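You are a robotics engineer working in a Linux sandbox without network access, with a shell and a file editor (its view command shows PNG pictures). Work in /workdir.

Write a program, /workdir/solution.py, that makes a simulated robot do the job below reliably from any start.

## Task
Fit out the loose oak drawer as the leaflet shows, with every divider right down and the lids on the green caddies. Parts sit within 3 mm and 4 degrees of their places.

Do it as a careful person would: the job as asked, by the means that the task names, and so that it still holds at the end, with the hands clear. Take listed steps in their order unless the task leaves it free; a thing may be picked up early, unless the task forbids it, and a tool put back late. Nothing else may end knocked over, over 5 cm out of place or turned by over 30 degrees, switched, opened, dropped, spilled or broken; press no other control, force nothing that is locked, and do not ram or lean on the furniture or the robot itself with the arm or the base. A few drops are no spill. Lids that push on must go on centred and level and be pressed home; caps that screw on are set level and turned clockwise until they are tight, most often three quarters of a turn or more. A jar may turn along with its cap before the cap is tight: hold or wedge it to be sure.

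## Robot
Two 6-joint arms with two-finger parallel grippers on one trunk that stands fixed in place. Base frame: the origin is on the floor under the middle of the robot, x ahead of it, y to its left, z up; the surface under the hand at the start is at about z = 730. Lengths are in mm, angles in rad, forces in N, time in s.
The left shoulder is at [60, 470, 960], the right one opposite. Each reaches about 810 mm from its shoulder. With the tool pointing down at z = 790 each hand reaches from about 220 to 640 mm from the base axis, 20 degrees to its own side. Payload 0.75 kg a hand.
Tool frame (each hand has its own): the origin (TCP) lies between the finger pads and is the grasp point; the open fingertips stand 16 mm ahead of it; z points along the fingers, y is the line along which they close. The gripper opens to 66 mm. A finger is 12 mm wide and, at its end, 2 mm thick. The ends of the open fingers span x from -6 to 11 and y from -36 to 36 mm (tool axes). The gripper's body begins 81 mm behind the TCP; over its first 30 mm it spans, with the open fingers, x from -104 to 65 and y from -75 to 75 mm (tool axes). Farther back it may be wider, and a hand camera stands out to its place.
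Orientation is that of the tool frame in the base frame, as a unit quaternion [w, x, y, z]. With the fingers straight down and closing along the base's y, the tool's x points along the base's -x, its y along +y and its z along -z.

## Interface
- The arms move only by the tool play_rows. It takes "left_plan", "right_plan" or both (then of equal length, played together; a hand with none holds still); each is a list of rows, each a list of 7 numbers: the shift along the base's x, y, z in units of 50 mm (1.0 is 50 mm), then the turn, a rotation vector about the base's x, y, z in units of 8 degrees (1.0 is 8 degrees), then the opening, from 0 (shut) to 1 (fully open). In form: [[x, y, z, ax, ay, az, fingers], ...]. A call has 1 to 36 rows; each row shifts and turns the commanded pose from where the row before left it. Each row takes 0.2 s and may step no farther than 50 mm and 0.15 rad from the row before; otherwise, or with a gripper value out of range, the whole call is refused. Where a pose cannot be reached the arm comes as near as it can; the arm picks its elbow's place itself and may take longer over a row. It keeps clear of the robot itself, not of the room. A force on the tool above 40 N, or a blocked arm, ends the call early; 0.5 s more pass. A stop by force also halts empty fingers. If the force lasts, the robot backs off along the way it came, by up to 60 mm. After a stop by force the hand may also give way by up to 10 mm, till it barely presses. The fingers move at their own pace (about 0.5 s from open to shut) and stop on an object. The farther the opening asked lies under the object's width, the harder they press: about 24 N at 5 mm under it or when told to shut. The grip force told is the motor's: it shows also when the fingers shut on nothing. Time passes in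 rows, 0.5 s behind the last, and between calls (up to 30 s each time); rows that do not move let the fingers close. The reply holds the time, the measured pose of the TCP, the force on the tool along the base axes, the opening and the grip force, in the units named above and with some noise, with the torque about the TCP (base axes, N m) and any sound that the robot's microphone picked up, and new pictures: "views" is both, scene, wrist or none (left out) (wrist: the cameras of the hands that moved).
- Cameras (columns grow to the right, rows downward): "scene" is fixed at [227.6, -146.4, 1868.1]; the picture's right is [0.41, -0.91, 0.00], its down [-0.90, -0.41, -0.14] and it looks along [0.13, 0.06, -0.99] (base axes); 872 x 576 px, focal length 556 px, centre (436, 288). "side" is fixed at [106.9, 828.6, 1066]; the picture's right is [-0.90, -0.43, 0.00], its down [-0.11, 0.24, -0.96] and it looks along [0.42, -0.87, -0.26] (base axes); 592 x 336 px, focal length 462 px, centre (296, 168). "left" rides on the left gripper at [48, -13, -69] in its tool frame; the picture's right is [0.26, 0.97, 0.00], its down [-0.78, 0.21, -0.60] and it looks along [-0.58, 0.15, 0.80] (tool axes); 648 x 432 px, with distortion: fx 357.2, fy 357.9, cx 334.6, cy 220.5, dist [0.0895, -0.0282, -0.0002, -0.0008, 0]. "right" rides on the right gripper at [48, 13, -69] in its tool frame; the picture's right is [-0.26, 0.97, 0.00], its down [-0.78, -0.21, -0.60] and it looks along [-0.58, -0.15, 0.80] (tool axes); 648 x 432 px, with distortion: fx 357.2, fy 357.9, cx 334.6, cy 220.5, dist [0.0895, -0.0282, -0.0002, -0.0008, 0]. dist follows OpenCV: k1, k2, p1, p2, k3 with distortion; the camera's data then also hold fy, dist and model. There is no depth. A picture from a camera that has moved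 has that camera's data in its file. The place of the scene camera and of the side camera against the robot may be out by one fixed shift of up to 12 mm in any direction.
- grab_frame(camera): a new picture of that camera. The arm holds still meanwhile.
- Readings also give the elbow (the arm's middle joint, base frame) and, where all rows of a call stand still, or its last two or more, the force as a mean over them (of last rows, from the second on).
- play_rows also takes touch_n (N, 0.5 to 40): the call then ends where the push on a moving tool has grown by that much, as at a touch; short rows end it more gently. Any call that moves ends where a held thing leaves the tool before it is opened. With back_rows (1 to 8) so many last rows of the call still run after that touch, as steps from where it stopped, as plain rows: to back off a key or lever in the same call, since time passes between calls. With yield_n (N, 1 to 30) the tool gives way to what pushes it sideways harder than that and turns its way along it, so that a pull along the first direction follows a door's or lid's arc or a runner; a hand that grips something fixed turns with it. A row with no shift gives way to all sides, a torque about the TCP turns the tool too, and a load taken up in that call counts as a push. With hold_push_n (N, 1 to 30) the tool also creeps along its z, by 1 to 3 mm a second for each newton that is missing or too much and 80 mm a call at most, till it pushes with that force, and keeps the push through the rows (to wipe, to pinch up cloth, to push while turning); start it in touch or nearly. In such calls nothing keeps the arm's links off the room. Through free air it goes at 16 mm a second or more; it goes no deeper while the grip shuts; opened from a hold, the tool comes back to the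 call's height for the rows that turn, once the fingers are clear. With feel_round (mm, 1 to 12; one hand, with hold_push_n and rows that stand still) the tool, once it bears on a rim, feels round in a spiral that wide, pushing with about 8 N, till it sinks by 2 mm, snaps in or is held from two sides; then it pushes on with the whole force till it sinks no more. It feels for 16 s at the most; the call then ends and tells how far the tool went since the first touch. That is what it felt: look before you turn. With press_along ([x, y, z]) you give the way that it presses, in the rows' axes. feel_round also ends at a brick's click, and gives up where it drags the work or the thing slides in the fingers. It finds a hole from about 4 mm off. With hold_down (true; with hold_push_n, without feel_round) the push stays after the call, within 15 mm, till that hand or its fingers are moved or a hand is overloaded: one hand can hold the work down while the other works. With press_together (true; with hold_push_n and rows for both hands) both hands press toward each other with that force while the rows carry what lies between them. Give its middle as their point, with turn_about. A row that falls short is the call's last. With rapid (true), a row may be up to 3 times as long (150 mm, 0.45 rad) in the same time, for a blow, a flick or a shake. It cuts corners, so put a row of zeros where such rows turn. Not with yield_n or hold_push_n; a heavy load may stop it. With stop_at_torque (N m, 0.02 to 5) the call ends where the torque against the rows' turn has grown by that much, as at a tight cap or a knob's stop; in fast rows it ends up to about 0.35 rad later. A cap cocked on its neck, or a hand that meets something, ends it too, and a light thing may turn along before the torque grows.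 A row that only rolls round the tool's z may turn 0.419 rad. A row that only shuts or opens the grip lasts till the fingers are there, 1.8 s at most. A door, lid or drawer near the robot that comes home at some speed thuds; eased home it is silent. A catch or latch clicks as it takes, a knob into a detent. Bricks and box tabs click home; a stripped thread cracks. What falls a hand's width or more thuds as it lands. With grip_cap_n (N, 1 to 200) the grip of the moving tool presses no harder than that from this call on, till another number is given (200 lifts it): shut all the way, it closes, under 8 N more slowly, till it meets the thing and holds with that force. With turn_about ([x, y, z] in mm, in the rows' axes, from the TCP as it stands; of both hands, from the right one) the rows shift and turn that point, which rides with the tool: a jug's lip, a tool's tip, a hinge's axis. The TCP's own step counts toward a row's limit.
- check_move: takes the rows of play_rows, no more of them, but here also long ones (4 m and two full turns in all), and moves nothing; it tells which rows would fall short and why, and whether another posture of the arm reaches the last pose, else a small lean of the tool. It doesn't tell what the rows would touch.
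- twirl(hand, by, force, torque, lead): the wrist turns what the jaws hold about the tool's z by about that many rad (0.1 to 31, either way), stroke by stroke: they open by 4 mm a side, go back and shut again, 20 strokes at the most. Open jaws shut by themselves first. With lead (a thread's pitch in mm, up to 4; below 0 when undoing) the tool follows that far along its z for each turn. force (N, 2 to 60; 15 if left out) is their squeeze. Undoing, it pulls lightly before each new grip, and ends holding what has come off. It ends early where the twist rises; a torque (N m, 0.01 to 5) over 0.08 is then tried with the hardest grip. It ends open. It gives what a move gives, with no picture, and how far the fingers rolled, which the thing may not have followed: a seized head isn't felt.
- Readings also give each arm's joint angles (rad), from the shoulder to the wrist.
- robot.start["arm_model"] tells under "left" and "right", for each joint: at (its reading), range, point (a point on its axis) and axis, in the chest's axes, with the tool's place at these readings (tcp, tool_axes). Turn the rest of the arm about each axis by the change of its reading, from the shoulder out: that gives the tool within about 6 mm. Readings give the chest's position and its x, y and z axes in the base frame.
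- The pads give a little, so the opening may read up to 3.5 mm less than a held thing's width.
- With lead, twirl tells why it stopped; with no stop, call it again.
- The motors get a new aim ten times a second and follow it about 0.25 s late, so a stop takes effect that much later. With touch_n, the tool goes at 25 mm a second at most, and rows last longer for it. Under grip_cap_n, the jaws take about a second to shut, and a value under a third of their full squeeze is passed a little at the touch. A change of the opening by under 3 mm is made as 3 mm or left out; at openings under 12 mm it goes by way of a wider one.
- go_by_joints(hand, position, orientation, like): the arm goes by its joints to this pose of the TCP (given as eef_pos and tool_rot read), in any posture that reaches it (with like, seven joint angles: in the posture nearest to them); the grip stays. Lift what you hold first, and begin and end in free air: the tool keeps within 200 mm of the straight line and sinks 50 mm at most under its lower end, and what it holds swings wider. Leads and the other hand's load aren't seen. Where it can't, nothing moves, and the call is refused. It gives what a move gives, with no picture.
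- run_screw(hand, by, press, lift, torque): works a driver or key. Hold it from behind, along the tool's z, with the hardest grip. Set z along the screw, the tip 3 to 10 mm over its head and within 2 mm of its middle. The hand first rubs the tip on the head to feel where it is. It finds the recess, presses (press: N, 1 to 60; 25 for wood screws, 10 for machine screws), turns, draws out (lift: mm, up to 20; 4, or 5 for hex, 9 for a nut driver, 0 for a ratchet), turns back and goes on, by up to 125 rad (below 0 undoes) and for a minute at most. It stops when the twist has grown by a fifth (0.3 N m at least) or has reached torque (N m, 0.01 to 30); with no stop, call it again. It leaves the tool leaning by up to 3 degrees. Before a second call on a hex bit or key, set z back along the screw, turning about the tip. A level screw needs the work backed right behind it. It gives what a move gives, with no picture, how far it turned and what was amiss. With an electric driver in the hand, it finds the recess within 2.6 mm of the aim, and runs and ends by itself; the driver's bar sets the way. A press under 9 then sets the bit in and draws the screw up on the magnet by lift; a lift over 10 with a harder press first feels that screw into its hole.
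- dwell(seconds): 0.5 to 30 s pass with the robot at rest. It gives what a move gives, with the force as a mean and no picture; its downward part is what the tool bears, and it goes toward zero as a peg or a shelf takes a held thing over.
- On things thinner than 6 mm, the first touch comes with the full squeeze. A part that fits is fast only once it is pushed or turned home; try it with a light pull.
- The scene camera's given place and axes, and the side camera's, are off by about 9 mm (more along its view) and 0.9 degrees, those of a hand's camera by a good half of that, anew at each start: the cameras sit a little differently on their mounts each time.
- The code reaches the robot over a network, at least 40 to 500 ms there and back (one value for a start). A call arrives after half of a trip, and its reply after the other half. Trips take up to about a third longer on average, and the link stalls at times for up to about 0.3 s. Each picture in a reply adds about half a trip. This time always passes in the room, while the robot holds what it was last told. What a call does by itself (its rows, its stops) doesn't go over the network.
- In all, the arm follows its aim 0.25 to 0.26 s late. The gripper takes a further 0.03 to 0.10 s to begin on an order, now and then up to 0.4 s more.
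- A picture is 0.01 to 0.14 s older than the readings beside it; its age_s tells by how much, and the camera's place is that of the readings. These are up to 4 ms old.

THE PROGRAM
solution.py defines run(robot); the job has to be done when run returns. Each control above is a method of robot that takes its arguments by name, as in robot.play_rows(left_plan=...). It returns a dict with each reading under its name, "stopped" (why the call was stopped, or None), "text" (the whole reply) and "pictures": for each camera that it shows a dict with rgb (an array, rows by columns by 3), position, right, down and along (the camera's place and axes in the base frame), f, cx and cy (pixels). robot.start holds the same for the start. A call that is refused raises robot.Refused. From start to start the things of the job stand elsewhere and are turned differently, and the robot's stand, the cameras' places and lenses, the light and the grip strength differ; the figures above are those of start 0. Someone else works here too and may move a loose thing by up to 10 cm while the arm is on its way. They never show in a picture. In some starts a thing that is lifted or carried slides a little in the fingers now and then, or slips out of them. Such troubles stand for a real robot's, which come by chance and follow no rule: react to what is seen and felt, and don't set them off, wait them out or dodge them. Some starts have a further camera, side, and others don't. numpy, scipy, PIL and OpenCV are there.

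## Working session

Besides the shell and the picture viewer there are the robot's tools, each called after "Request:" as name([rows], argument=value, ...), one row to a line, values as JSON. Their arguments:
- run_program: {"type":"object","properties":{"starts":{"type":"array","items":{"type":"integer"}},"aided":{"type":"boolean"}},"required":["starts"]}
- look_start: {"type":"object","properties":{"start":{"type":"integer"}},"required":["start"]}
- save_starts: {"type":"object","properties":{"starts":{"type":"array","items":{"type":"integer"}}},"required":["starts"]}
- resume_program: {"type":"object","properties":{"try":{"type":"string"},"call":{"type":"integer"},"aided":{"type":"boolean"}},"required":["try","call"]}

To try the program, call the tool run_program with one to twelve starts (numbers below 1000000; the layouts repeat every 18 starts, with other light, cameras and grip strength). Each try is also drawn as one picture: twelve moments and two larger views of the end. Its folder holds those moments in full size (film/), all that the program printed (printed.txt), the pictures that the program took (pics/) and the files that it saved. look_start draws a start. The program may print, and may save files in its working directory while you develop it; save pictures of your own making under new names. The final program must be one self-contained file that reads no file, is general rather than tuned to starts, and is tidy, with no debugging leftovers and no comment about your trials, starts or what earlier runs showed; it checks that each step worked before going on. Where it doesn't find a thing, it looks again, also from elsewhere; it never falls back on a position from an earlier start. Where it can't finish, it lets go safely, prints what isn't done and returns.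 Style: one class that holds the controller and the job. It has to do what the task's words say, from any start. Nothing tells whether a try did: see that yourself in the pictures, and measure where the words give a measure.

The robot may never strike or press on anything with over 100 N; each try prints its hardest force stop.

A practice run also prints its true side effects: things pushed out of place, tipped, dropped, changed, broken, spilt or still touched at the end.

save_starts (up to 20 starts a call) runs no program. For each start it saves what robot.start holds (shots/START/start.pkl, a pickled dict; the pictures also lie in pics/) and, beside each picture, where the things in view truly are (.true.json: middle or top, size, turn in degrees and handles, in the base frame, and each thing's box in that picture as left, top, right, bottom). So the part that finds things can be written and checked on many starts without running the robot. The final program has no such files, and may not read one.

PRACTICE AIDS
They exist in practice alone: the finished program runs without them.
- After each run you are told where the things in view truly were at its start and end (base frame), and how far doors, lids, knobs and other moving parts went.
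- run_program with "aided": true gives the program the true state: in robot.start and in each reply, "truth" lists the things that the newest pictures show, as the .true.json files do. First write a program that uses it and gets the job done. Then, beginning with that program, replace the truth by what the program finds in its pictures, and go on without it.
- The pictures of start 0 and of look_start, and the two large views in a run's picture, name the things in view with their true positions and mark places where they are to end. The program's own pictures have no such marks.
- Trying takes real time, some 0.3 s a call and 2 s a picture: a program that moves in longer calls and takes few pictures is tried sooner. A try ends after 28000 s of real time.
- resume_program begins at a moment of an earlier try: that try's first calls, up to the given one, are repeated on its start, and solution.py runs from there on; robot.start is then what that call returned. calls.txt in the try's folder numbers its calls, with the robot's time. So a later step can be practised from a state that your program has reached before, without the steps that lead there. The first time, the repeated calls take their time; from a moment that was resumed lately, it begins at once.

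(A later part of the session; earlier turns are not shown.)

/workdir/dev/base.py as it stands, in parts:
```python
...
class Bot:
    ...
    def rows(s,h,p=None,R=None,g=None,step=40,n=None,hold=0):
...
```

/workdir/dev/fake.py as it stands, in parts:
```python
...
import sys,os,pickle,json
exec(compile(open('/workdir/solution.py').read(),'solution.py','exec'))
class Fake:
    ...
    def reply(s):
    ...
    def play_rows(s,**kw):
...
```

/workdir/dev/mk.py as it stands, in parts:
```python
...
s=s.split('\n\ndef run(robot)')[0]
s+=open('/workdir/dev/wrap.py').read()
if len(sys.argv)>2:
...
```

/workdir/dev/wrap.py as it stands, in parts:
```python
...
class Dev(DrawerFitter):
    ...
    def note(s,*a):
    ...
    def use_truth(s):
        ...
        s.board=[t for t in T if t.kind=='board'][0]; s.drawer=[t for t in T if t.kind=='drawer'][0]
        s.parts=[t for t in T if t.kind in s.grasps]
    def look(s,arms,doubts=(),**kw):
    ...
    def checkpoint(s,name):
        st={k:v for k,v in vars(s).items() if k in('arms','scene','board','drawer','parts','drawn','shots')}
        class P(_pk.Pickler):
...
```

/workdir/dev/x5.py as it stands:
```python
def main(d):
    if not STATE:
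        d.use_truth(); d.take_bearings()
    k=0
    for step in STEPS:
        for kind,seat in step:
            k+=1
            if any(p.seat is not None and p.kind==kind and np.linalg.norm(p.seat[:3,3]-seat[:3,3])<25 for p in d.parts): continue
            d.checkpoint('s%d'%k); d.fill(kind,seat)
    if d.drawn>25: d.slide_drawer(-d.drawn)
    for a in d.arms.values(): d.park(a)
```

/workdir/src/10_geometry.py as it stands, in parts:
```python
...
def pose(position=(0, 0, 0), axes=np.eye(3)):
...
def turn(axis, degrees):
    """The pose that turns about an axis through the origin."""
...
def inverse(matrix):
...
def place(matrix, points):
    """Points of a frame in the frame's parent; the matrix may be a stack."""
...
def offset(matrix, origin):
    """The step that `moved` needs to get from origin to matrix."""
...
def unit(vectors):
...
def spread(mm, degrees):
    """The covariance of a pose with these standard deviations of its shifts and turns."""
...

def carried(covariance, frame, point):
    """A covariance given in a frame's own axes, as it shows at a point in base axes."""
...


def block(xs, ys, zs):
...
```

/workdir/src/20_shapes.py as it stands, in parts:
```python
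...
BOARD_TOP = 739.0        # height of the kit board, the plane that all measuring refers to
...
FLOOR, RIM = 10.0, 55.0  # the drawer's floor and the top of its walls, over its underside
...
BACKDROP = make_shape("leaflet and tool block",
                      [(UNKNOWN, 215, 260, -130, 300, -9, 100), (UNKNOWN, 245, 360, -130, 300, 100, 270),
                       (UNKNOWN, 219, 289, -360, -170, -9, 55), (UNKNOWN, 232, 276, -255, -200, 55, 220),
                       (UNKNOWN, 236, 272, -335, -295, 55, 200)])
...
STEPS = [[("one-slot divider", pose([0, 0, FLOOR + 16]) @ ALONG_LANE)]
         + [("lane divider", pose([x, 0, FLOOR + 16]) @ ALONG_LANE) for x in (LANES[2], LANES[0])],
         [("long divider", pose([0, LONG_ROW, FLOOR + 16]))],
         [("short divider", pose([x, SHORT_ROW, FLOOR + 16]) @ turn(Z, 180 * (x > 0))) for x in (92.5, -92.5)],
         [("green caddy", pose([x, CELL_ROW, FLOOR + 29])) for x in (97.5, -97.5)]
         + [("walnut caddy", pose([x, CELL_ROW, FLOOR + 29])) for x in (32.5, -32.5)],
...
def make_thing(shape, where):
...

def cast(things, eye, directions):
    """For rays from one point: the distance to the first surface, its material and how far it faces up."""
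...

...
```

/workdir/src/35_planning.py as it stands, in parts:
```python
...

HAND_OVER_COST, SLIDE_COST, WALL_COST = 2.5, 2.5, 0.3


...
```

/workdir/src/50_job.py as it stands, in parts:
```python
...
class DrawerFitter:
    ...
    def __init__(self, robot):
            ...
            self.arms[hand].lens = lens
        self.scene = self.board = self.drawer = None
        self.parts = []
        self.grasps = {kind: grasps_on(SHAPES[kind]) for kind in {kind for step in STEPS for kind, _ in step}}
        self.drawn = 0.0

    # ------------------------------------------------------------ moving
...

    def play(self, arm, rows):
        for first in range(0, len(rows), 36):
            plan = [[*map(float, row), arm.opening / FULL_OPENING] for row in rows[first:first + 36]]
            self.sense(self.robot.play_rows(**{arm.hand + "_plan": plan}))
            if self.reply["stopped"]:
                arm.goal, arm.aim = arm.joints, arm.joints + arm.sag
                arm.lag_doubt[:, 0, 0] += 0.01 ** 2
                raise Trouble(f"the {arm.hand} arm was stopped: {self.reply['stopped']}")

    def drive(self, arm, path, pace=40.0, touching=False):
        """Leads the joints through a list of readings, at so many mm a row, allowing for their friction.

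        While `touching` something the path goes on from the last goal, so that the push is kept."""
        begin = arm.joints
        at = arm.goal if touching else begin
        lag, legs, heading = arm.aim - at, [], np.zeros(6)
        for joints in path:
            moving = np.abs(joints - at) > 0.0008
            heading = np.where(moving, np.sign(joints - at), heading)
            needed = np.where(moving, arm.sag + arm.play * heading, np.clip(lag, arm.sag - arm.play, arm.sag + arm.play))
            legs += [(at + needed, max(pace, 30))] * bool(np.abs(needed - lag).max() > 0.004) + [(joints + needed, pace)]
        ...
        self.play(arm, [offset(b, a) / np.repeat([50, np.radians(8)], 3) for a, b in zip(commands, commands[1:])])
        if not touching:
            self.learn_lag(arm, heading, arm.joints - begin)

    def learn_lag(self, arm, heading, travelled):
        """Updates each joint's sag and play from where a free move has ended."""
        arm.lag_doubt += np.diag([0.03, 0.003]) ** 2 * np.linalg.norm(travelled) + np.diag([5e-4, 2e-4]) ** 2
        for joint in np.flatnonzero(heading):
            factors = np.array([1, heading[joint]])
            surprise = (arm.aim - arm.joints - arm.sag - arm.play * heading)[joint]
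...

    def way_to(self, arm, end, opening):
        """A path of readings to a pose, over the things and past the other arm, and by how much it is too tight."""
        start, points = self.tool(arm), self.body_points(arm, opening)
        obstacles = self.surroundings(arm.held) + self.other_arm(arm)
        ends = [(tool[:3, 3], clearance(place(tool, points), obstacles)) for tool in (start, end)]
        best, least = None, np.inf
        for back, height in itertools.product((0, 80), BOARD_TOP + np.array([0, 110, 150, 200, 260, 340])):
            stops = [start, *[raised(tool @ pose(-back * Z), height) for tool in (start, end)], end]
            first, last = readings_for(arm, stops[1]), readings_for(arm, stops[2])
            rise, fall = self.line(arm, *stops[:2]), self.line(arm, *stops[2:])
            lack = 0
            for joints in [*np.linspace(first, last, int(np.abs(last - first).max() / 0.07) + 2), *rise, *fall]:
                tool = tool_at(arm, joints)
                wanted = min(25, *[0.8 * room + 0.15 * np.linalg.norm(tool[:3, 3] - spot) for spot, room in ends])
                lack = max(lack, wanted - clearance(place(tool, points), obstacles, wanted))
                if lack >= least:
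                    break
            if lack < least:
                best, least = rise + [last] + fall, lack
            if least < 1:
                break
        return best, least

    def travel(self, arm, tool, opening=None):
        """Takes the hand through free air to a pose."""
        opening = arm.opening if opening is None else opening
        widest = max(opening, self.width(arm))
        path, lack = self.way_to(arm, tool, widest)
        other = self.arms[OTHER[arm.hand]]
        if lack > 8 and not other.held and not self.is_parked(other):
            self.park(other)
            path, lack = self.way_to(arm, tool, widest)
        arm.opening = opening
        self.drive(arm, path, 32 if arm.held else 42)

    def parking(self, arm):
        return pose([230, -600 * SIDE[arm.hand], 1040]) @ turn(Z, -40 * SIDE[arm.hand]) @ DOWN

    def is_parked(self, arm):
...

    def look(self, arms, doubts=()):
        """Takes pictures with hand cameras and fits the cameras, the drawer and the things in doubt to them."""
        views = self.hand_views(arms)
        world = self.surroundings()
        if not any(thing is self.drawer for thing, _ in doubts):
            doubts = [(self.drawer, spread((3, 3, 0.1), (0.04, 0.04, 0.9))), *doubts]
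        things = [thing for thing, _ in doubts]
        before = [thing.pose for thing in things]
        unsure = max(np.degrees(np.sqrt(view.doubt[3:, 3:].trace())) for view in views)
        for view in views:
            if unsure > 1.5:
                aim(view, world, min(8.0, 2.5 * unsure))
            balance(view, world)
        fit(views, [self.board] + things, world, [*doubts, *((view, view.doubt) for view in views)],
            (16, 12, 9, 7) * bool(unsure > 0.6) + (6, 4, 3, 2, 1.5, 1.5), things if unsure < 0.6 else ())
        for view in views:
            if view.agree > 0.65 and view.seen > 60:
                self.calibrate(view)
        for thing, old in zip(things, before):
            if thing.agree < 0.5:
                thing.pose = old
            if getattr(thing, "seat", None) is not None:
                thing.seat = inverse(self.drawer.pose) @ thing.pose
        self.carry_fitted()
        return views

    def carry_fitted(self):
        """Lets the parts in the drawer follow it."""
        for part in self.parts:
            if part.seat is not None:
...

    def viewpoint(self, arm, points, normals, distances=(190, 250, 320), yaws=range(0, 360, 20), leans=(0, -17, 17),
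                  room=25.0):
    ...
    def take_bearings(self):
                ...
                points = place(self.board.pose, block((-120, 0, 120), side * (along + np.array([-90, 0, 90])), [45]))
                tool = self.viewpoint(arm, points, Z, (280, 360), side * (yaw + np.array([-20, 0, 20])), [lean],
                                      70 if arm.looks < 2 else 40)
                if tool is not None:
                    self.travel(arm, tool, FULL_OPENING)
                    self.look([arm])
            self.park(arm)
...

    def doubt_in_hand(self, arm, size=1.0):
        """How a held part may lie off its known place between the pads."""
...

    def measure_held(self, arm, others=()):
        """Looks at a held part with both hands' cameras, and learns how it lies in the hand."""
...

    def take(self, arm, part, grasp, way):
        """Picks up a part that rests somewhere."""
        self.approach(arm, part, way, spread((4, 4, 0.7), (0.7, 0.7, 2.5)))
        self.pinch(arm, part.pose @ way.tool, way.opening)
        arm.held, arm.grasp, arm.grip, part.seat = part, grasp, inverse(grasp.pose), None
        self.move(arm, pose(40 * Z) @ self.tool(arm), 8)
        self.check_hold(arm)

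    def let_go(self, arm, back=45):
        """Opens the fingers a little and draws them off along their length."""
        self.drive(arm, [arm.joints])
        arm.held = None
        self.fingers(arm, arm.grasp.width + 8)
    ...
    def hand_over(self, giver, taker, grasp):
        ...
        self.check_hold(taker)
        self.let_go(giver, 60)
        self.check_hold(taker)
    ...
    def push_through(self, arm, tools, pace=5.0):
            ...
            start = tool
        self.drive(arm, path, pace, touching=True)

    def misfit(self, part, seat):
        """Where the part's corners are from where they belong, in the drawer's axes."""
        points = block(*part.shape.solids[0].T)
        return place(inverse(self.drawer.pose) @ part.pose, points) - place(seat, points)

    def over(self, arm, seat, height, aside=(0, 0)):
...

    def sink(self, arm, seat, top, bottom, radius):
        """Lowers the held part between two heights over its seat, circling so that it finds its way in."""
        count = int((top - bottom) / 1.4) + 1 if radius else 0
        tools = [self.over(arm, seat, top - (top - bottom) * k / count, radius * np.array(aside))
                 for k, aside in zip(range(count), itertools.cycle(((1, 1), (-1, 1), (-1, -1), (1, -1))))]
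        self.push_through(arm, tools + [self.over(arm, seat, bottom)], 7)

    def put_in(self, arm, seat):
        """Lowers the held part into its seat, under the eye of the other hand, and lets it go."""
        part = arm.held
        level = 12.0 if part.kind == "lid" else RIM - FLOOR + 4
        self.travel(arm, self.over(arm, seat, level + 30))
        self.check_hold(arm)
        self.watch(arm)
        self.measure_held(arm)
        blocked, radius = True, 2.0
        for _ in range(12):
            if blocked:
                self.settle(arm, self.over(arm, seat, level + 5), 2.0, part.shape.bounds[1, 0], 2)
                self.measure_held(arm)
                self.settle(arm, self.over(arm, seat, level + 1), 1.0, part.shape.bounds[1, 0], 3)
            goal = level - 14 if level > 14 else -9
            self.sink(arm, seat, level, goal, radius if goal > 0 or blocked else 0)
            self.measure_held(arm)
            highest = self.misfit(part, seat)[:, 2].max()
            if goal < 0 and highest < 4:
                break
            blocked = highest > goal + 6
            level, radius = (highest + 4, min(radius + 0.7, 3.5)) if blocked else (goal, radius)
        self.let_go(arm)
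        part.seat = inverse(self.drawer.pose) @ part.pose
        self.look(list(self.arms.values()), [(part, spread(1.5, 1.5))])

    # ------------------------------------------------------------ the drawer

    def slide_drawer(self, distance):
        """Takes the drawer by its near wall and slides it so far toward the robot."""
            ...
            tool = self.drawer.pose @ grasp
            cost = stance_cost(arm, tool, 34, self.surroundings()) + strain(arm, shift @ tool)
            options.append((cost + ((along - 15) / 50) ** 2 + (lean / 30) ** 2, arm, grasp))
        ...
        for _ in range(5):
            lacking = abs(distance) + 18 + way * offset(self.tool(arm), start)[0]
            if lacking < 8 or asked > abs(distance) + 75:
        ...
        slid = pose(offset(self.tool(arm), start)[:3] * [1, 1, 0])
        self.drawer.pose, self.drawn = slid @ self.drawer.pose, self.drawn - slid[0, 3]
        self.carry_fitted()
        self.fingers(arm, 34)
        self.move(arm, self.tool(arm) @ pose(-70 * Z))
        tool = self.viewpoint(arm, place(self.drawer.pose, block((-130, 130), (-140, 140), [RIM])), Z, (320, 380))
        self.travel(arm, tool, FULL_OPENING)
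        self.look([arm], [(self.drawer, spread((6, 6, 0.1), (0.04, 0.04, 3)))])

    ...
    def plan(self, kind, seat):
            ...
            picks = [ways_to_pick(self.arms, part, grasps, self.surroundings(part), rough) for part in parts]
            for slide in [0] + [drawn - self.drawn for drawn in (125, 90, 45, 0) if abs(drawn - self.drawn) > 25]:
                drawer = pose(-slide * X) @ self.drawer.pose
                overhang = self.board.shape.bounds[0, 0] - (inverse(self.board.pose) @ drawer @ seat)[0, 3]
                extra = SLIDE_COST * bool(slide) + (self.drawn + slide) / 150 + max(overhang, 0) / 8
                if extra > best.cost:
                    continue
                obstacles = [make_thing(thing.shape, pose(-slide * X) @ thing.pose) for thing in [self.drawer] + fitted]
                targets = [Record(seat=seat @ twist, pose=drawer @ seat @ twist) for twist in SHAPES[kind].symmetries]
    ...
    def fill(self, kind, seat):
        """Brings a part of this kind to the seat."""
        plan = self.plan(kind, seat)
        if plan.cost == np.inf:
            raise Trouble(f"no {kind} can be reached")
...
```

```bash
cd /workdir; cat > /tmp/ed.py <<'E'
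import re
def sub(f,a,b):
    f='/workdir/'+f; s=open(f).read(); assert s.count(a)==1,(f,s.count(a),a); open(f,'w').write(s.replace(a,b))
def method(name,new,f='src/50_job.py',ind='    '):
    """replace a method (or top level function with ind='') by new text"""
    f='/workdir/'+f; s=open(f).read()
    m=re.search(r'^%sdef %s\(.*?(?=^%s(def |# ---|class )|^[A-Za-z#]|\Z)'%(ind,name,ind),s,re.S|re.M); assert m,name
    tail=re.search(r'\n*$',m[0])[0]
    open(f,'w').write(s[:m.start()]+(new.strip('\n')+tail if new else '')+s[m.end():])
E
cp /tmp/ed.py dev/ed.py; python3 - <<'E'
exec(open('/workdir/dev/ed.py').read())
method('play','''
    def play(self, arm, rows):
        for first in range(0, len(rows), 36):
            plan = [[*map(float, row), arm.opening / FULL_OPENING] for row in rows[first:first + 36]]
            self.sense(self.robot.play_rows(**{arm.hand + "_plan": plan}))
            short = np.linalg.norm(offset(self.tool(arm), tool_at(arm, arm.goal))[:3]) > 15
            if self.reply["stopped"] or short and "out of reach" in self.reply["text"]:
                arm.goal, arm.aim = arm.joints, arm.joints + arm.sag
                arm.lag_doubt[:, 0, 0] += 0.01 ** 2
                raise Trouble(f"the {arm.hand} arm was stopped: {self.reply['stopped'] or 'out of reach'}")
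''')
method('move','''
    def move(self, arm, tool, pace=15.0, free=True):
        self.drive(arm, self.line(arm, self.tool(arm), tool), pace, free=free)
''')
sub('src/50_job.py','def drive(self, arm, path, pace=40.0, touching=False):','def drive(self, arm, path, pace=40.0, pushing=False, free=True):')
sub('src/50_job.py','''        While `touching` something the path goes on from the last goal, so that the push is kept."""''','''        While `pushing`, the path goes on from the last goal, so that the push is kept. Where a `free` move ends
        tells more about the friction."""''')
sub('src/50_job.py','arm.goal if touching else begin','arm.goal if pushing else begin')
sub('src/50_job.py','        if not touching:','        if free and not pushing:')
sub('src/50_job.py','pace, touching=True)','pace, pushing=True)')
method('way_to','''
    def way_to(self, arm, end, opening):
        """A path of readings to a pose, over the things and past the other arm, and how tight it is (0 to 1)."""
        start, points = self.tool(arm), self.body_points(arm, opening)
        obstacles = self.surroundings(arm.held) + self.other_arm(arm)
        ends = [(tool[:3, 3], clearance(place(tool, points), obstacles)) for tool in (start, end)]
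        best, least = None, np.inf
        for aside, back, height in itertools.product((0, 110), (0, 80), (0, 110, 150, 200, 260, 340)):
            stops = [start, *[raised(tool @ pose(-back * Z), BOARD_TOP + height) for tool in (start, end)], end]
            first, last = (readings_for(arm, pose(-SIDE[arm.hand] * aside * Y) @ stop) for stop in stops[1:3])
            rise, fall = self.line(arm, *stops[:2]), [readings_for(arm, stops[2])] + self.line(arm, *stops[2:])
            path, tightness = rise + [first, last] + fall, 0
            for joints in [joints for a, b in zip(path, path[1:])
                           for joints in np.linspace(a, b, int(np.abs(b - a).max() / 0.06) + 2)[1:]]:
                tool = tool_at(arm, joints)
                wanted = min(25, *[0.8 * room + 0.15 * np.linalg.norm(tool[:3, 3] - spot) for spot, room in ends])
                tightness = max(tightness, (wanted - clearance(place(tool, points), obstacles, wanted)) / (wanted + 2))
                if tightness >= least:
                    break
            if tightness < least:
                best, least = path, tightness
            if least < 0.1:
                break
        return best, least
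''')
method('travel','''
    def travel(self, arm, tool, opening=None):
        """Takes the hand through free air to a pose; an idle other arm makes room for it."""
        opening = arm.opening if opening is None else opening
        widest, other = max(opening, self.width(arm)), self.arms[OTHER[arm.hand]]
        path, tightness = self.way_to(arm, tool, widest)
        room = clearance(place(tool, self.body_points(arm, widest)), self.other_arm(arm), 60)
        if (tightness > 0.3 or room < 60) and not other.held and not self.is_parked(other):
            self.park(other)
            path, tightness = self.way_to(arm, tool, widest)
        if tightness > 0.8:
            raise Trouble(f"the {arm.hand} hand has no clear way")
        arm.opening = opening
        self.drive(arm, path, 32 if arm.held else 42)
''')
method('look','''
    def look(self, arms, doubts=()):
        """Takes pictures with hand cameras and fits the cameras, the drawer and the things in doubt to them."""
        views = self.hand_views(arms)
        world = self.surroundings()
        if not any(thing is self.drawer for thing, _ in doubts):
            doubts = [(self.drawer, resting(1.2, 0.35)), *doubts]
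        things = [thing for thing, _ in doubts]
        before = [thing.pose for thing in things]
        unsure = max(np.degrees(np.sqrt(view.doubt[3:, 3:].trace())) for view in views)
        for view in views:
            if unsure > 1.5:
                aim(view, world, min(8.0, 2.5 * unsure))
            balance(view, world)
        fit(views, [self.board] + things, world, [*doubts, *((view, view.doubt) for view in views)],
            (16, 12, 9, 7) * bool(unsure > 0.6) + (6, 4, 3, 2, 1.5, 1.5), things if unsure < 0.6 else ())
        for view in views:
            if view.agree > 0.65 and view.seen > 60:
                self.calibrate(view)
        for thing, old in zip(things, before):
            if thing.agree < 0.5:
                thing.pose = old
        self.drawer.pose = on_board(self.drawer.pose)
        for part in things:
            if part is not self.drawer and part.seat is not None:
                part.seat = inverse(self.drawer.pose) @ part.pose
        self.carry_fitted()
        return views
''')
method('viewpoint','''
    def lens(self, arm):
        """The hand's camera as a view in tool axes, without the fingers and the picture's margin."""
        lens = Record(**{**vars(arm.lens), "pose": camera_at(arm, np.eye(4)), "free": arm.lens.free.copy()})
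        cover(lens, arm_hulls(arm, np.eye(4), FULL_OPENING)[:2], 12)
        lens.free[:15] = lens.free[-15:] = lens.free[:, :15] = lens.free[:, -15:] = False
        return lens

    def viewpoints(self, arm, points, distances=(190, 250, 320), yaws=range(0, 360, 20), leans=(0, -17, 17),
                   room=25.0, also=()):
        """For each attitude of the hand, the pose from which its camera shows the points best: worth and pose."""
        lens, body = self.lens(arm), hand_points(FULL_OPENING)
        ahead = [lens.pose[:3, 3] + distance * sight_lines(lens, np.array([lens.centre[0], row]))
                 for distance in distances for row in (95, 190)]
        obstacles = self.surroundings() + self.other_arm(arm) + list(also)
        solid, found = [thing for thing in obstacles if thing.shape is not BACKDROP], []
        for yaw, lean in itertools.product(yaws, leans):
            options = []
            for spot in ahead:
                tool = pose(points.mean(0)) @ turn(Z, yaw) @ DOWN @ turn(Y, lean) @ pose(-spot)
                if self.awkwardness(arm, tool) < 1 and clearance(place(tool, body), obstacles, room) == room:
                    rays = place(tool, lens.pose[:3, 3]) - points
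                    length = np.linalg.norm(rays, axis=1)
                    worth = np.sqrt(np.clip(rays[:, 2] / length, 0, 0.7)) * 250 / (length + 80)
                    worth *= lookup(lens.free, project(lens, place(inverse(tool), points)))
                    worth *= cast(solid, points[0] + rays[0], -unit(rays))[0] > length - 3
                    options += [(worth.mean() - self.awkwardness(arm, tool), tool)] * bool(worth.any())
            found += sorted(options, key=lambda option: option[0])[-1:]
        return sorted(found, key=lambda option: -option[0])

    def awkwardness(self, arm, tool):
        return 0.03 * strain(arm, tool) + 0.015 * np.abs(readings_for(arm, tool) - arm.joints).sum()

    def go_to_first(self, arm, options):
        """Takes the open hand to the first of these poses that it has a clear way to."""
        for _, tool in options[:6]:
            if self.way_to(arm, tool, FULL_OPENING)[1] < 0.3 or not self.arms[OTHER[arm.hand]].held:
                self.travel(arm, tool, FULL_OPENING)
                return True
        return False
''')
sub('src/50_job.py','''                tool = self.viewpoint(arm, points, Z, (280, 360), side * (yaw + np.array([-20, 0, 20])), [lean],
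                                      70 if arm.looks < 2 else 40)
                if tool is not None:
                    self.travel(arm, tool, FULL_OPENING)
                    self.look([arm])''','''                if self.go_to_first(arm, self.viewpoints(arm, points, (280, 360), side * (yaw + np.array([-20, 0, 20])),
                                                         [lean], 70 if arm.looks < 2 else 40)):
                    self.look([arm])''')
method('doubt_in_hand','''
    def doubt_in_hand(self, arm):
        """How a held part may lie off its known place between the pads."""
        doubt = spread((1.3, 0.5, 1.5), (0.6, 1.4, 1.5) if arm.held.kind == "lid" else (0.35, 1.4, 0.35))
        return carried(doubt, self.tool(arm) @ pose(10 * Z), arm.held.pose[:3, 3])
''')
method('measure_held','''
    def measure_held(self, arm, slack=0.0):
        """Looks at a held part with both cameras, and learns how it lies in the hand if that has changed."""
        part = arm.held
        self.look(list(self.arms.values()), [(part, self.doubt_in_hand(arm))])
        self.check_hold(arm)
        if np.abs(corner_shifts(part.shape, part.pose, self.tool(arm) @ arm.grip)).max() > slack:
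            arm.grip = inverse(self.tool(arm)) @ part.pose
''')
method('watch','''
    def watch(self, arm, drop=0.0):
        """Brings the free hand to where its camera tells most about the part that this one is about to lower."""
        observer, part, tool = self.arms[OTHER[arm.hand]], arm.held, self.tool(arm)
        box, lower = part.shape.solids[0], pose(-0.3 * drop * Z)
        lowered, hands = make_thing(part.shape, lower @ part.pose), [
            hand_obstacle(pose(-share * drop * Z) @ tool, self.width(arm) + 20) for share in (0.3, 1)]
        points = place(part.pose, block(np.linspace(*box[:, 0], 4), *box.T[1:]))
        lens, world = self.lens(observer), self.surroundings(part) + [lowered, hands[0]]
        mount, known, options = lens.pose, np.linalg.inv(4 * self.doubt_in_hand(arm)), []
        levers = np.concatenate([np.c_[np.eye(3), np.cross(np.eye(3), point - part.pose[:3, 3]).T] for point in points])
        for _, stance in self.viewpoints(observer, points, leans=(0, -17, 17, 34), room=30, also=hands):
            lens.pose = stance @ mount
            left = levers @ np.linalg.inv(known + information(lens, lowered, world)) @ levers.T
            options.append((np.log(left.trace()) / 2 + 1.5 * self.awkwardness(observer, stance), stance))
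        self.go_to_first(observer, sorted(options, key=lambda option: option[0]))
''')
method('take','''
    def take(self, arm, part, grasp, way):
        """Picks up a part that rests somewhere."""
        self.approach(arm, part, way, spread((1.5, 1.5, 0.3), (0.3, 0.3, 0.9)))
        self.pinch(arm, part.pose @ way.tool, way.opening)
        arm.held, arm.grasp, arm.grip, part.seat = part, grasp, inverse(grasp.pose), None
        self.check_hold(arm)
        self.move(arm, pose(40 * Z) @ self.tool(arm), 8, free=False)
        self.check_hold(arm)
''')
method('let_go','''
    def let_go(self, arm, away):
        """Eases the push, opens the fingers as far as there is room, and draws them off by a step."""
        self.drive(arm, [arm.joints], free=False)
        others, arm.held = self.surroundings(arm.held) + self.other_arm(arm), None
        openings = [opening for opening in np.minimum(self.width(arm) + np.array([26, 20, 15]), FULL_OPENING)
                    if clearance(place(self.tool(arm), hand_points(opening)), others) > 2]
        self.fingers(arm, max(openings + [self.width(arm) + 10]))
        self.move(arm, pose(away) @ self.tool(arm), 10, free=False)
''')
sub('src/50_job.py','self.let_go(giver, 60)','self.let_go(giver, -60 * self.tool(giver)[:3, 2])')
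method('misfit','''
    def misfit(self, part, seat):
        """Where the part's corners are from where they belong, in the drawer's axes."""
        return corner_shifts(part.shape, inverse(self.drawer.pose) @ part.pose, seat)
''')
method('sink','''
    def sink(self, arm, seat, top, bottom, radius):
        """Lowers the held part between two heights over its seat, circling so that it finds its way in."""
        heights = np.arange(top, max(bottom, 2), -1.4) if radius else []
        tools = [self.over(arm, seat, height, radius * np.array(aside))
                 for height, aside in zip(heights, itertools.cycle(((1, 1), (-1, 1), (-1, -1), (1, -1))))]
        self.push_through(arm, tools + [self.over(arm, seat, bottom)], 7)
''')
method('put_in','''
    def put_in(self, arm, seat):
        """Lowers the held part into its seat, under the eye of the other hand, and lets it go."""
        part = arm.held
        level, press, home = (10.0, 12.0, 4.0) if part.kind == "lid" else (RIM - FLOOR + 4, 8.0, 8.0)
        self.travel(arm, self.over(arm, seat, level + 30))
        self.check_hold(arm)
        self.watch(arm, level + 30)
        self.measure_held(arm)
        blocked, radius, lever = True, 2.0, part.shape.bounds[1, 0]
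        for _ in range(12):
            if blocked:
                self.move(arm, self.over(arm, seat, level + 5), free=False)
                self.settle(arm, self.over(arm, seat, level + 5), 2.0, lever, 1)
                self.measure_held(arm)
                self.settle(arm, self.over(arm, seat, level + 1), 1.0, lever, 3)
            goal = level - 14 if level > 14 else -press
            self.sink(arm, seat, level, goal, radius if goal > 0 or blocked else 0)
            self.measure_held(arm, 2.5)
            highest = self.misfit(part, seat)[:, 2].max()
            if goal < 0 and highest < home:
                break
            blocked = highest > max(goal, 0) + 7 or goal < 0
            level, radius = (highest + 4, min(radius + 0.7, 3.5)) if blocked else (goal, radius)
        self.let_go(arm, 45 * Z)
        part.seat = seat if highest < home else inverse(self.drawer.pose) @ part.pose
        self.carry_fitted()
        self.look(list(self.arms.values()), [(part, spread(0.8, 0.6))])
''')
sub('src/50_job.py','abs(distance) + 18 + way','abs(distance) + 4 + way')
sub('src/50_job.py','''        self.drive(arm, [arm.joints])
        slid''','''        self.drive(arm, [arm.joints], free=False)
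        slid''')
sub('src/50_job.py','''self.drawer.pose, self.drawn = slid @ self.drawer.pose, self.drawn - slid[0, 3]''','self.drawer.pose = slid @ self.drawer.pose')
sub('src/50_job.py','''        self.move(arm, self.tool(arm) @ pose(-70 * Z))
        tool = self.viewpoint(arm, place(self.drawer.pose, block((-130, 130), (-140, 140), [RIM])), Z, (320, 380))
        self.travel(arm, tool, FULL_OPENING)
        self.look([arm], [(self.drawer, spread((6, 6, 0.1), (0.04, 0.04, 3)))])''','''        self.move(arm, pose(70 * Z) @ self.tool(arm), free=False)
        rim = place(self.drawer.pose, block((-130, 130), (-140, 140), [RIM]))
        self.go_to_first(arm, self.viewpoints(arm, rim, (320, 380)))
        self.look([arm], [(self.drawer, resting(2.5, 1.2))])

    def drawn(self):
        """How far the drawer has been slid toward the robot."""
        return self.home[0, 3] - self.drawer.pose[0, 3]''')
sub('src/50_job.py','''            cost = stance_cost(arm, tool, 34, self.surroundings()) + strain(arm, shift @ tool)''','''            cost = stance_cost(arm, tool, 34, self.surroundings()) + stance_cost(arm, shift @ tool, 34, [TRUNK])''')
sub('src/50_job.py','''        self.drawn = 0.0
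''','')
sub('src/50_job.py','self.scene = self.board = self.drawer = None','self.scene = self.board = self.drawer = self.home = None')
sub('src/50_job.py','''[drawn - self.drawn for drawn in (125, 90, 45, 0) if abs(drawn - self.drawn) > 25]:
                drawer = pose(-slide * X) @ self.drawer.pose
''','''[drawn - self.drawn() for drawn in (125, 90, 45, 0) if abs(drawn - self.drawn()) > 25]:
                drawer = pose(-slide * X) @ self.drawer.pose
''')
sub('src/50_job.py','(self.drawn + slide) / 150','(self.drawn() + slide) / 150')
sub('src/50_job.py','''                if extra > best.cost:
                    continue
                obstacles''','''                if extra > best.cost or slide > 0 and drawer[0, 3] < NEAREST_DRAWER:
                    continue
                obstacles''')
sub('src/35_planning.py','2.5, 2.5, 0.3','2.5, 2.5, 0.3\nNEAREST_DRAWER = 385.0   # any nearer to the trunk, and no hand could take the drawer by its wall')
sub('src/50_job.py','''        plan = self.plan(kind, seat)
''','''        if kind == "lid":
            caddy = min((part.seat for part in self.parts if part.kind == "green caddy" and part.seat is not None),
                        key=lambda other: np.linalg.norm(other[:3, 3] - seat[:3, 3]))
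            seat = pose([*caddy[:2, 3], seat[2, 3]]) @ turn(Z, heading(caddy))
        plan = self.plan(kind, seat)
''')
sub('src/10_geometry.py','''def carried(''','''def resting(mm, degrees):
    """The covariance of a pose that can only slide and turn on a level surface."""
    return spread((mm, mm, 0.05), (0.02, 0.02, degrees))


def heading(matrix):
    return np.degrees(np.arctan2(matrix[1, 0], matrix[0, 0]))


def carried(''')
sub('src/20_shapes.py','''def cast(''','''def on_board(matrix):
    """The pose, set level on the board."""
    return pose([*matrix[:2, 3], BOARD_TOP]) @ turn(Z, heading(matrix))


def corner_shifts(shape, where, origin):
    """How far the corners of a shape lie, in one pose, from where they lie in another."""
    points = block(*shape.solids[0].T)
    return place(where, points) - place(origin, points)


def cast(''')
s=open('/workdir/src/50_job.py').read()
s=s.replace('heading = ','course = ').replace('lag, legs, heading','lag, legs, course').replace('np.sign(joints - at), heading)','np.sign(joints - at), course)').replace('arm.play * heading','arm.play * course').replace('(arm, heading, ','(arm, course, ').replace('arm, heading, travelled','arm, course, travelled').replace('flatnonzero(heading)','flatnonzero(course)').replace('heading[joint]','course[joint]')
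open('/workdir/src/50_job.py','w').write(s)
sub('dev/wrap.py',"s.parts=[t for t in T if t.kind in s.grasps]","s.parts=[t for t in T if t.kind in s.grasps]; s.home=s.drawer.pose")
sub('dev/wrap.py',"'drawn',","'home',")
sub('dev/x5.py',"if d.drawn>25: d.slide_drawer(-d.drawn)","if d.drawn()>25: d.slide_drawer(-d.drawn())")
E
grep -n heading src/50_job.py
cat > dev/x8.py <<'E'
def main(d):
    global STEPS
    d.use_truth(); d.take_bearings()
    wall=int(d.robot.start['left_eef_pos'][0]*10)%2; d.note('wall',wall)
    for k in ('green caddy','walnut caddy'):
        for g in d.grasps[k]:
            if (g.width<10)!=wall: g.cost+=3
    for kind,seat in STEPS[3]+STEPS[4]:
        if kind=='lid': d.checkpoint('lid')
        d.fill(kind,seat)
    if d.drawn()>25: d.slide_drawer(-d.drawn())
    for a in d.arms.values(): d.park(a)
E
python3 dev/mk.py x8; timeout 400 python3 dev/fake.py 0; grep -E "PLAN|DONE|Trace|Error|end|File" fake/out.txt | cut -c1-200
```

```text
521:            seat = pose([*caddy[:2, 3], seat[2, 3]]) @ turn(Z, heading(caddy))
[20 t52] PLAN green caddy [  97.5 -106.5] cost 0.6 slide 0 (('right', 148),) [ 355. -452.  768.] lean 12 cpu 0.5
[47 t102] DONE green caddy est [-0.1  0.1 -7.7  0.  -0.1 -0. ] no truth
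[47 t102] PLAN green caddy [ -97.5 -106.5] cost 0.5 slide 0 (('right', 144),) [ 324. -367.  768.] lean 0 cpu 0.5
[74 t157] DONE green caddy est [ 0.2 -0.2 -7.5  0.  -0.1 -0. ] no truth
[74 t157] PLAN walnut caddy [  32.5 -106.5] cost 0.5 slide 0 (('right', 144),) [ 352. -531.  768.] lean 0 cpu 0.8
[102 t212] DONE walnut caddy est [ 0.4 -0.7 -7.6 -0.  -0.2 -0. ] no truth
[102 t212] PLAN walnut caddy [ -32.5 -106.5] cost 0.5 slide 0 (('right', 144),) [ 421. -309.  768.] lean 0 cpu 0.5
[129 t265] DONE walnut caddy est [ 0.3 -0.4 -7.8 -0.1 -0.1  0.1] no truth
[129 t265] PLAN lid [  97.4 -106.4] cost 0.2 slide 0 (('right', 146),) [ 430.  -498.   746.5] lean 12 cpu 1.1
[150 t302] DONE lid est [ 0.3 -0.8 -9.7  0.1 -2.  -0.2] no truth
[150 t302] PLAN lid [ -97.3 -106.7] cost -0.0 slide 0 (('right', 144),) [ 545.  -475.   746.5] lean 0 cpu 0.9
[172 t347] DONE lid est [ -0.1  -0.1 -11.8   0.1   0.1  -0. ] no truth
[174 t359] end, real 178 s, cpu 177 s
```

Request:
run_program(starts=[0,3,6,7], aided=true)

```text
start 0: the program ran to its end; ended at 487 s after 200 calls; force stops 0; side effects: none; picture: runs/021_start0/film.png
truly, at the start (base frame, mm): lane divider middle [467.0, 275.0, 759.0], turned 0.0 degrees; one-slot divider middle [498.0, 128.0, 755.0], turned -174.0 degrees; lane divider middle [467.0, 220.0, 759.0], turned 0.0 degrees; long walnut divider middle [545.0, 362.0, 755.0], turned -150.0 degrees; short walnut divider middle [580.0, -315.0, 759.0], turned 0.0 degrees; short walnut divider middle [605.0, -461.0, 755.0], turned -97.0 degrees; painted caddy middle [355.0, -452.0, 768.0], turned -87.0 degrees; walnut caddy middle [352.0, -531.0, 768.0], turned 116.0 degrees; walnut caddy middle [421.0, -309.0, 768.0], turned 156.0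 degrees; painted caddy middle [324.0, -367.0, 768.0], turned -99.0 degrees; caddy lid middle [430.0, -498.0, 754.0], turned -90.0 degrees; caddy lid middle [545.0, -475.0, 754.0], turned -82.0 degrees; loose oak drawer middle [470.0, -75.0, 789.0], turned 180.0 degrees; drawer kit board middle [475.0, -90.0, 741.0], turned -90.0 degrees
truly, at the end (base frame, mm): lane divider middle [468.0, 275.0, 759.0], turned 0.0 degrees; one-slot divider middle [498.0, 128.0, 755.0], turned -174.0 degrees; lane divider middle [468.0, 220.0, 759.0], turned 0.0 degrees; long walnut divider middle [545.0, 362.0, 755.0], turned -150.0 degrees; short walnut divider middle [580.0, -315.0, 759.0], turned 0.0 degrees; short walnut divider middle [605.0, -461.0, 755.0], turned -97.0 degrees; painted caddy middle [569.0, -199.0, 778.0], turned 90.0 degrees; walnut caddy middle [503.0, -205.0, 778.0], turned 90.0 degrees; walnut caddy middle [440.0, -204.0, 778.0], turned 0.0 degrees; painted caddy middle [382.0, -201.0, 778.0], turned 1.0 degrees; caddy lid middle [570.0, -199.0, 815.0], turned 90.0 degrees; caddy lid middle [382.0, -200.0, 815.0], turned 2.0 degrees
truly, parts that move: way bar (green end pushed in: it drives in; red: o slides from -5 (shut) to 5 (open) mm: 5 at the start, 5 to 5 on the way, 5 at the end; electric cross screwdriver shaft turns from 0 (shut) to 360 (open) degrees: 0 at the start, 0 to 0 on the way, 0 at the end

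start 3: the program ran to its end; ended at 483 s after 193 calls; force stops 0; side effects: none; picture: runs/021_start3/film.png
truly, at the start (base frame, mm): lane divider middle [468.0, 325.0, 759.0], turned 0.0 degrees; one-slot divider middle [468.0, 215.0, 759.0], turned 0.0 degrees; lane divider middle [468.0, 270.0, 759.0], turned 0.0 degrees; long walnut divider middle [468.0, 380.0, 759.0], turned 0.0 degrees; short walnut divider middle [634.0, -264.0, 755.0], turned -93.0 degrees; short walnut divider middle [580.0, -325.0, 759.0], turned 0.0 degrees; painted caddy middle [355.0, -265.0, 768.0], turned -86.0 degrees; walnut caddy middle [355.0, -357.0, 768.0], turned -96.0 degrees; walnut caddy middle [458.0, -338.0, 768.0], turned -167.0 degrees; painted caddy middle [352.0, -490.0, 768.0], turned 95.0 degrees; caddy lid middle [439.0, -458.0, 754.0], turned 77.0 degrees; caddy lid middle [590.0, -402.0, 754.0], turned -142.0 degrees; loose oak drawer middle [470.0, -25.0, 789.0], turned 180.0 degrees; drawer kit board middle [475.0, -40.0, 741.0], turned -90.0 degrees; electric cross screwdriver middle [729.0, -267.0, 889.0], turned -90.0 degrees
truly, at the end (base frame, mm): lane divider middle [468.0, 325.0, 759.0], turned 0.0 degrees; one-slot divider middle [468.0, 215.0, 759.0], turned 0.0 degrees; lane divider middle [468.0, 270.0, 759.0], turned 0.0 degrees; long walnut divider middle [468.0, 380.0, 759.0], turned 0.0 degrees; short walnut divider middle [634.0, -264.0, 755.0], turned -93.0 degrees; short walnut divider middle [580.0, -325.0, 759.0], turned 0.0 degrees; painted caddy middle [568.0, -152.0, 778.0], turned 89.0 degrees; walnut caddy middle [503.0, -155.0, 778.0], turned 90.0 degrees; walnut caddy middle [437.0, -155.0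, 778.0], turned 0.0 degrees; painted caddy middle [375.0, -153.0, 778.0], turned 1.0 degrees; caddy lid middle [569.0, -152.0, 815.0], turned -91.0 degrees; caddy lid middle [376.0, -153.0, 815.0], turned 1.0 degrees
truly, parts that move: way bar (green end pushed in: it drives in; red: o slides from -5 (shut) to 5 (open) mm: 5 at the start, 5 to 5 on the way, 5 at the end; electric cross screwdriver shaft turns from 0 (shut) to 360 (open) degrees: 0 at the start, 0 to 0 on the way, 0 at the end

start 6: the program ran to its end; ended at 437 s after 190 calls; force stops 0; side effects: none; picture: runs/021_start6/film.png
truly, at the start (base frame, mm): lane divider middle [467.0, 325.0, 759.0], turned 0.0 degrees; one-slot divider middle [467.0, 215.0, 759.0], turned 0.0 degrees; lane divider middle [467.0, 270.0, 759.0], turned 0.0 degrees; long walnut divider middle [531.0, 416.0, 755.0], turned 173.0 degrees; short walnut divider middle [580.0, -265.0, 759.0], turned 0.0 degrees; short walnut divider middle [628.0, -377.0, 755.0], turned -1.0 degrees; painted caddy middle [321.0, -344.0, 768.0], turned 82.0 degrees; walnut caddy middle [437.0, -260.0, 768.0], turned -177.0 degrees; walnut caddy middle [320.0, -444.0, 768.0], turned -102.0 degrees; painted caddy middle [307.0, -246.0, 768.0], turned 7.0 degrees; caddy lid middle [416.0, -480.0, 754.0], turned 27.0 degrees; caddy lid middle [509.0, -430.0, 754.0], turned -4.0 degrees; loose oak drawer middle [470.0, -25.0, 789.0], turned 180.0 degrees; drawer kit board middle [475.0, -40.0, 741.0], turned -90.0 degrees; electric cross screwdriver middle [729.0, -267.0, 889.0], turned -90.0 degrees
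truly, at the end (base frame, mm): lane divider middle [468.0, 325.0, 759.0], turned 0.0 degrees; one-slot divider middle [468.0, 215.0, 759.0], turned 0.0 degrees; lane divider middle [468.0, 270.0, 759.0], turned 0.0 degrees; long walnut divider middle [531.0, 416.0, 755.0], turned 173.0 degrees; short walnut divider middle [580.0, -265.0, 759.0], turned 0.0 degrees; short walnut divider middle [628.0, -377.0, 755.0], turned -1.0 degrees; painted caddy middle [567.0, -149.0, 778.0], turned 2.0 degrees; walnut caddy middle [504.0, -154.0, 778.0], turned 90.0 degrees; walnut caddy middle [440.0, -155.0, 778.0], turned 0.0 degrees; painted caddy middle [372.0, -150.0, 778.0], turned 0.0 degrees; caddy lid middle [567.0, -150.0, 815.0], turned 92.0 degrees; caddy lid middle [372.0, -150.0, 815.0], turned 0.0 degrees
truly, parts that move: way bar (green end pushed in: it drives in; red: o slides from -5 (shut) to 5 (open) mm: 5 at the start, 5 to 5 on the way, 5 at the end; electric cross screwdriver shaft turns from 0 (shut) to 360 (open) degrees: 0 at the start, 0 to 0 on the way, 0 at the end

start 7: the program ran to its end; ended at 429 s after 191 calls; force stops 0; side effects: none; picture: runs/021_start7/film.png
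truly, at the start (base frame, mm): lane divider middle [467.0, 275.0, 759.0], turned 0.0 degrees; one-slot divider middle [467.0, 165.0, 759.0], turned 0.0 degrees; lane divider middle [467.0, 220.0, 759.0], turned 0.0 degrees; long walnut divider middle [467.0, 330.0, 759.0], turned 0.0 degrees; short walnut divider middle [580.0, -315.0, 759.0], turned 0.0 degrees; short walnut divider middle [615.0, -444.0, 755.0], turned -110.0 degrees; painted caddy middle [529.0, -549.0, 768.0], turned 89.0 degrees; walnut caddy middle [496.0, -336.0, 768.0], turned -77.0 degrees; walnut caddy middle [381.0, -305.0, 768.0], turned 43.0 degrees; painted caddy middle [454.0, -427.0, 768.0], turned -137.0 degrees; caddy lid middle [344.0, -504.0, 754.0], turned 159.0 degrees; caddy lid middle [545.0, -475.0, 754.0], turned -82.0 degrees; loose oak drawer middle [470.0, -74.0, 789.0], turned -180.0 degrees; drawer kit board middle [475.0, -90.0, 741.0], turned -90.0 degrees; electric cross screwdriver middle [729.0, -317.0, 889.0], turned -90.0 degrees
truly, at the end (base frame, mm): lane divider middle [467.0, 275.0, 759.0], turned 0.0 degrees; one-slot divider middle [468.0, 165.0, 759.0], turned 0.0 degrees; lane divider middle [467.0, 220.0, 759.0], turned 0.0 degrees; long walnut divider middle [467.0, 330.0, 759.0], turned 0.0 degrees; short walnut divider middle [580.0, -315.0, 759.0], turned 0.0 degrees; short walnut divider middle [615.0, -444.0, 755.0], turned -110.0 degrees; painted caddy middle [570.0, -200.0, 778.0], turned 90.0 degrees; walnut caddy middle [504.0, -201.0, 778.0], turned 1.0 degrees; walnut caddy middle [437.0, -205.0, 778.0], turned -90.0 degrees; painted caddy middle [375.0, -201.0, 778.0], turned 0.0 degrees; caddy lid middle [570.0, -200.0, 815.0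], turned -90.0 degrees; caddy lid middle [375.0, -200.0, 815.0], turned 0.0 degrees
truly, parts that move: way bar (green end pushed in: it drives in; red: o slides from -5 (shut) to 5 (open) mm: 5 at the start, 5 to 5 on the way, 5 at the end; electric cross screwdriver shaft turns from 0 (shut) to 360 (open) degrees: 0 at the start, 0 to 0 on the way, 0 at the end
```

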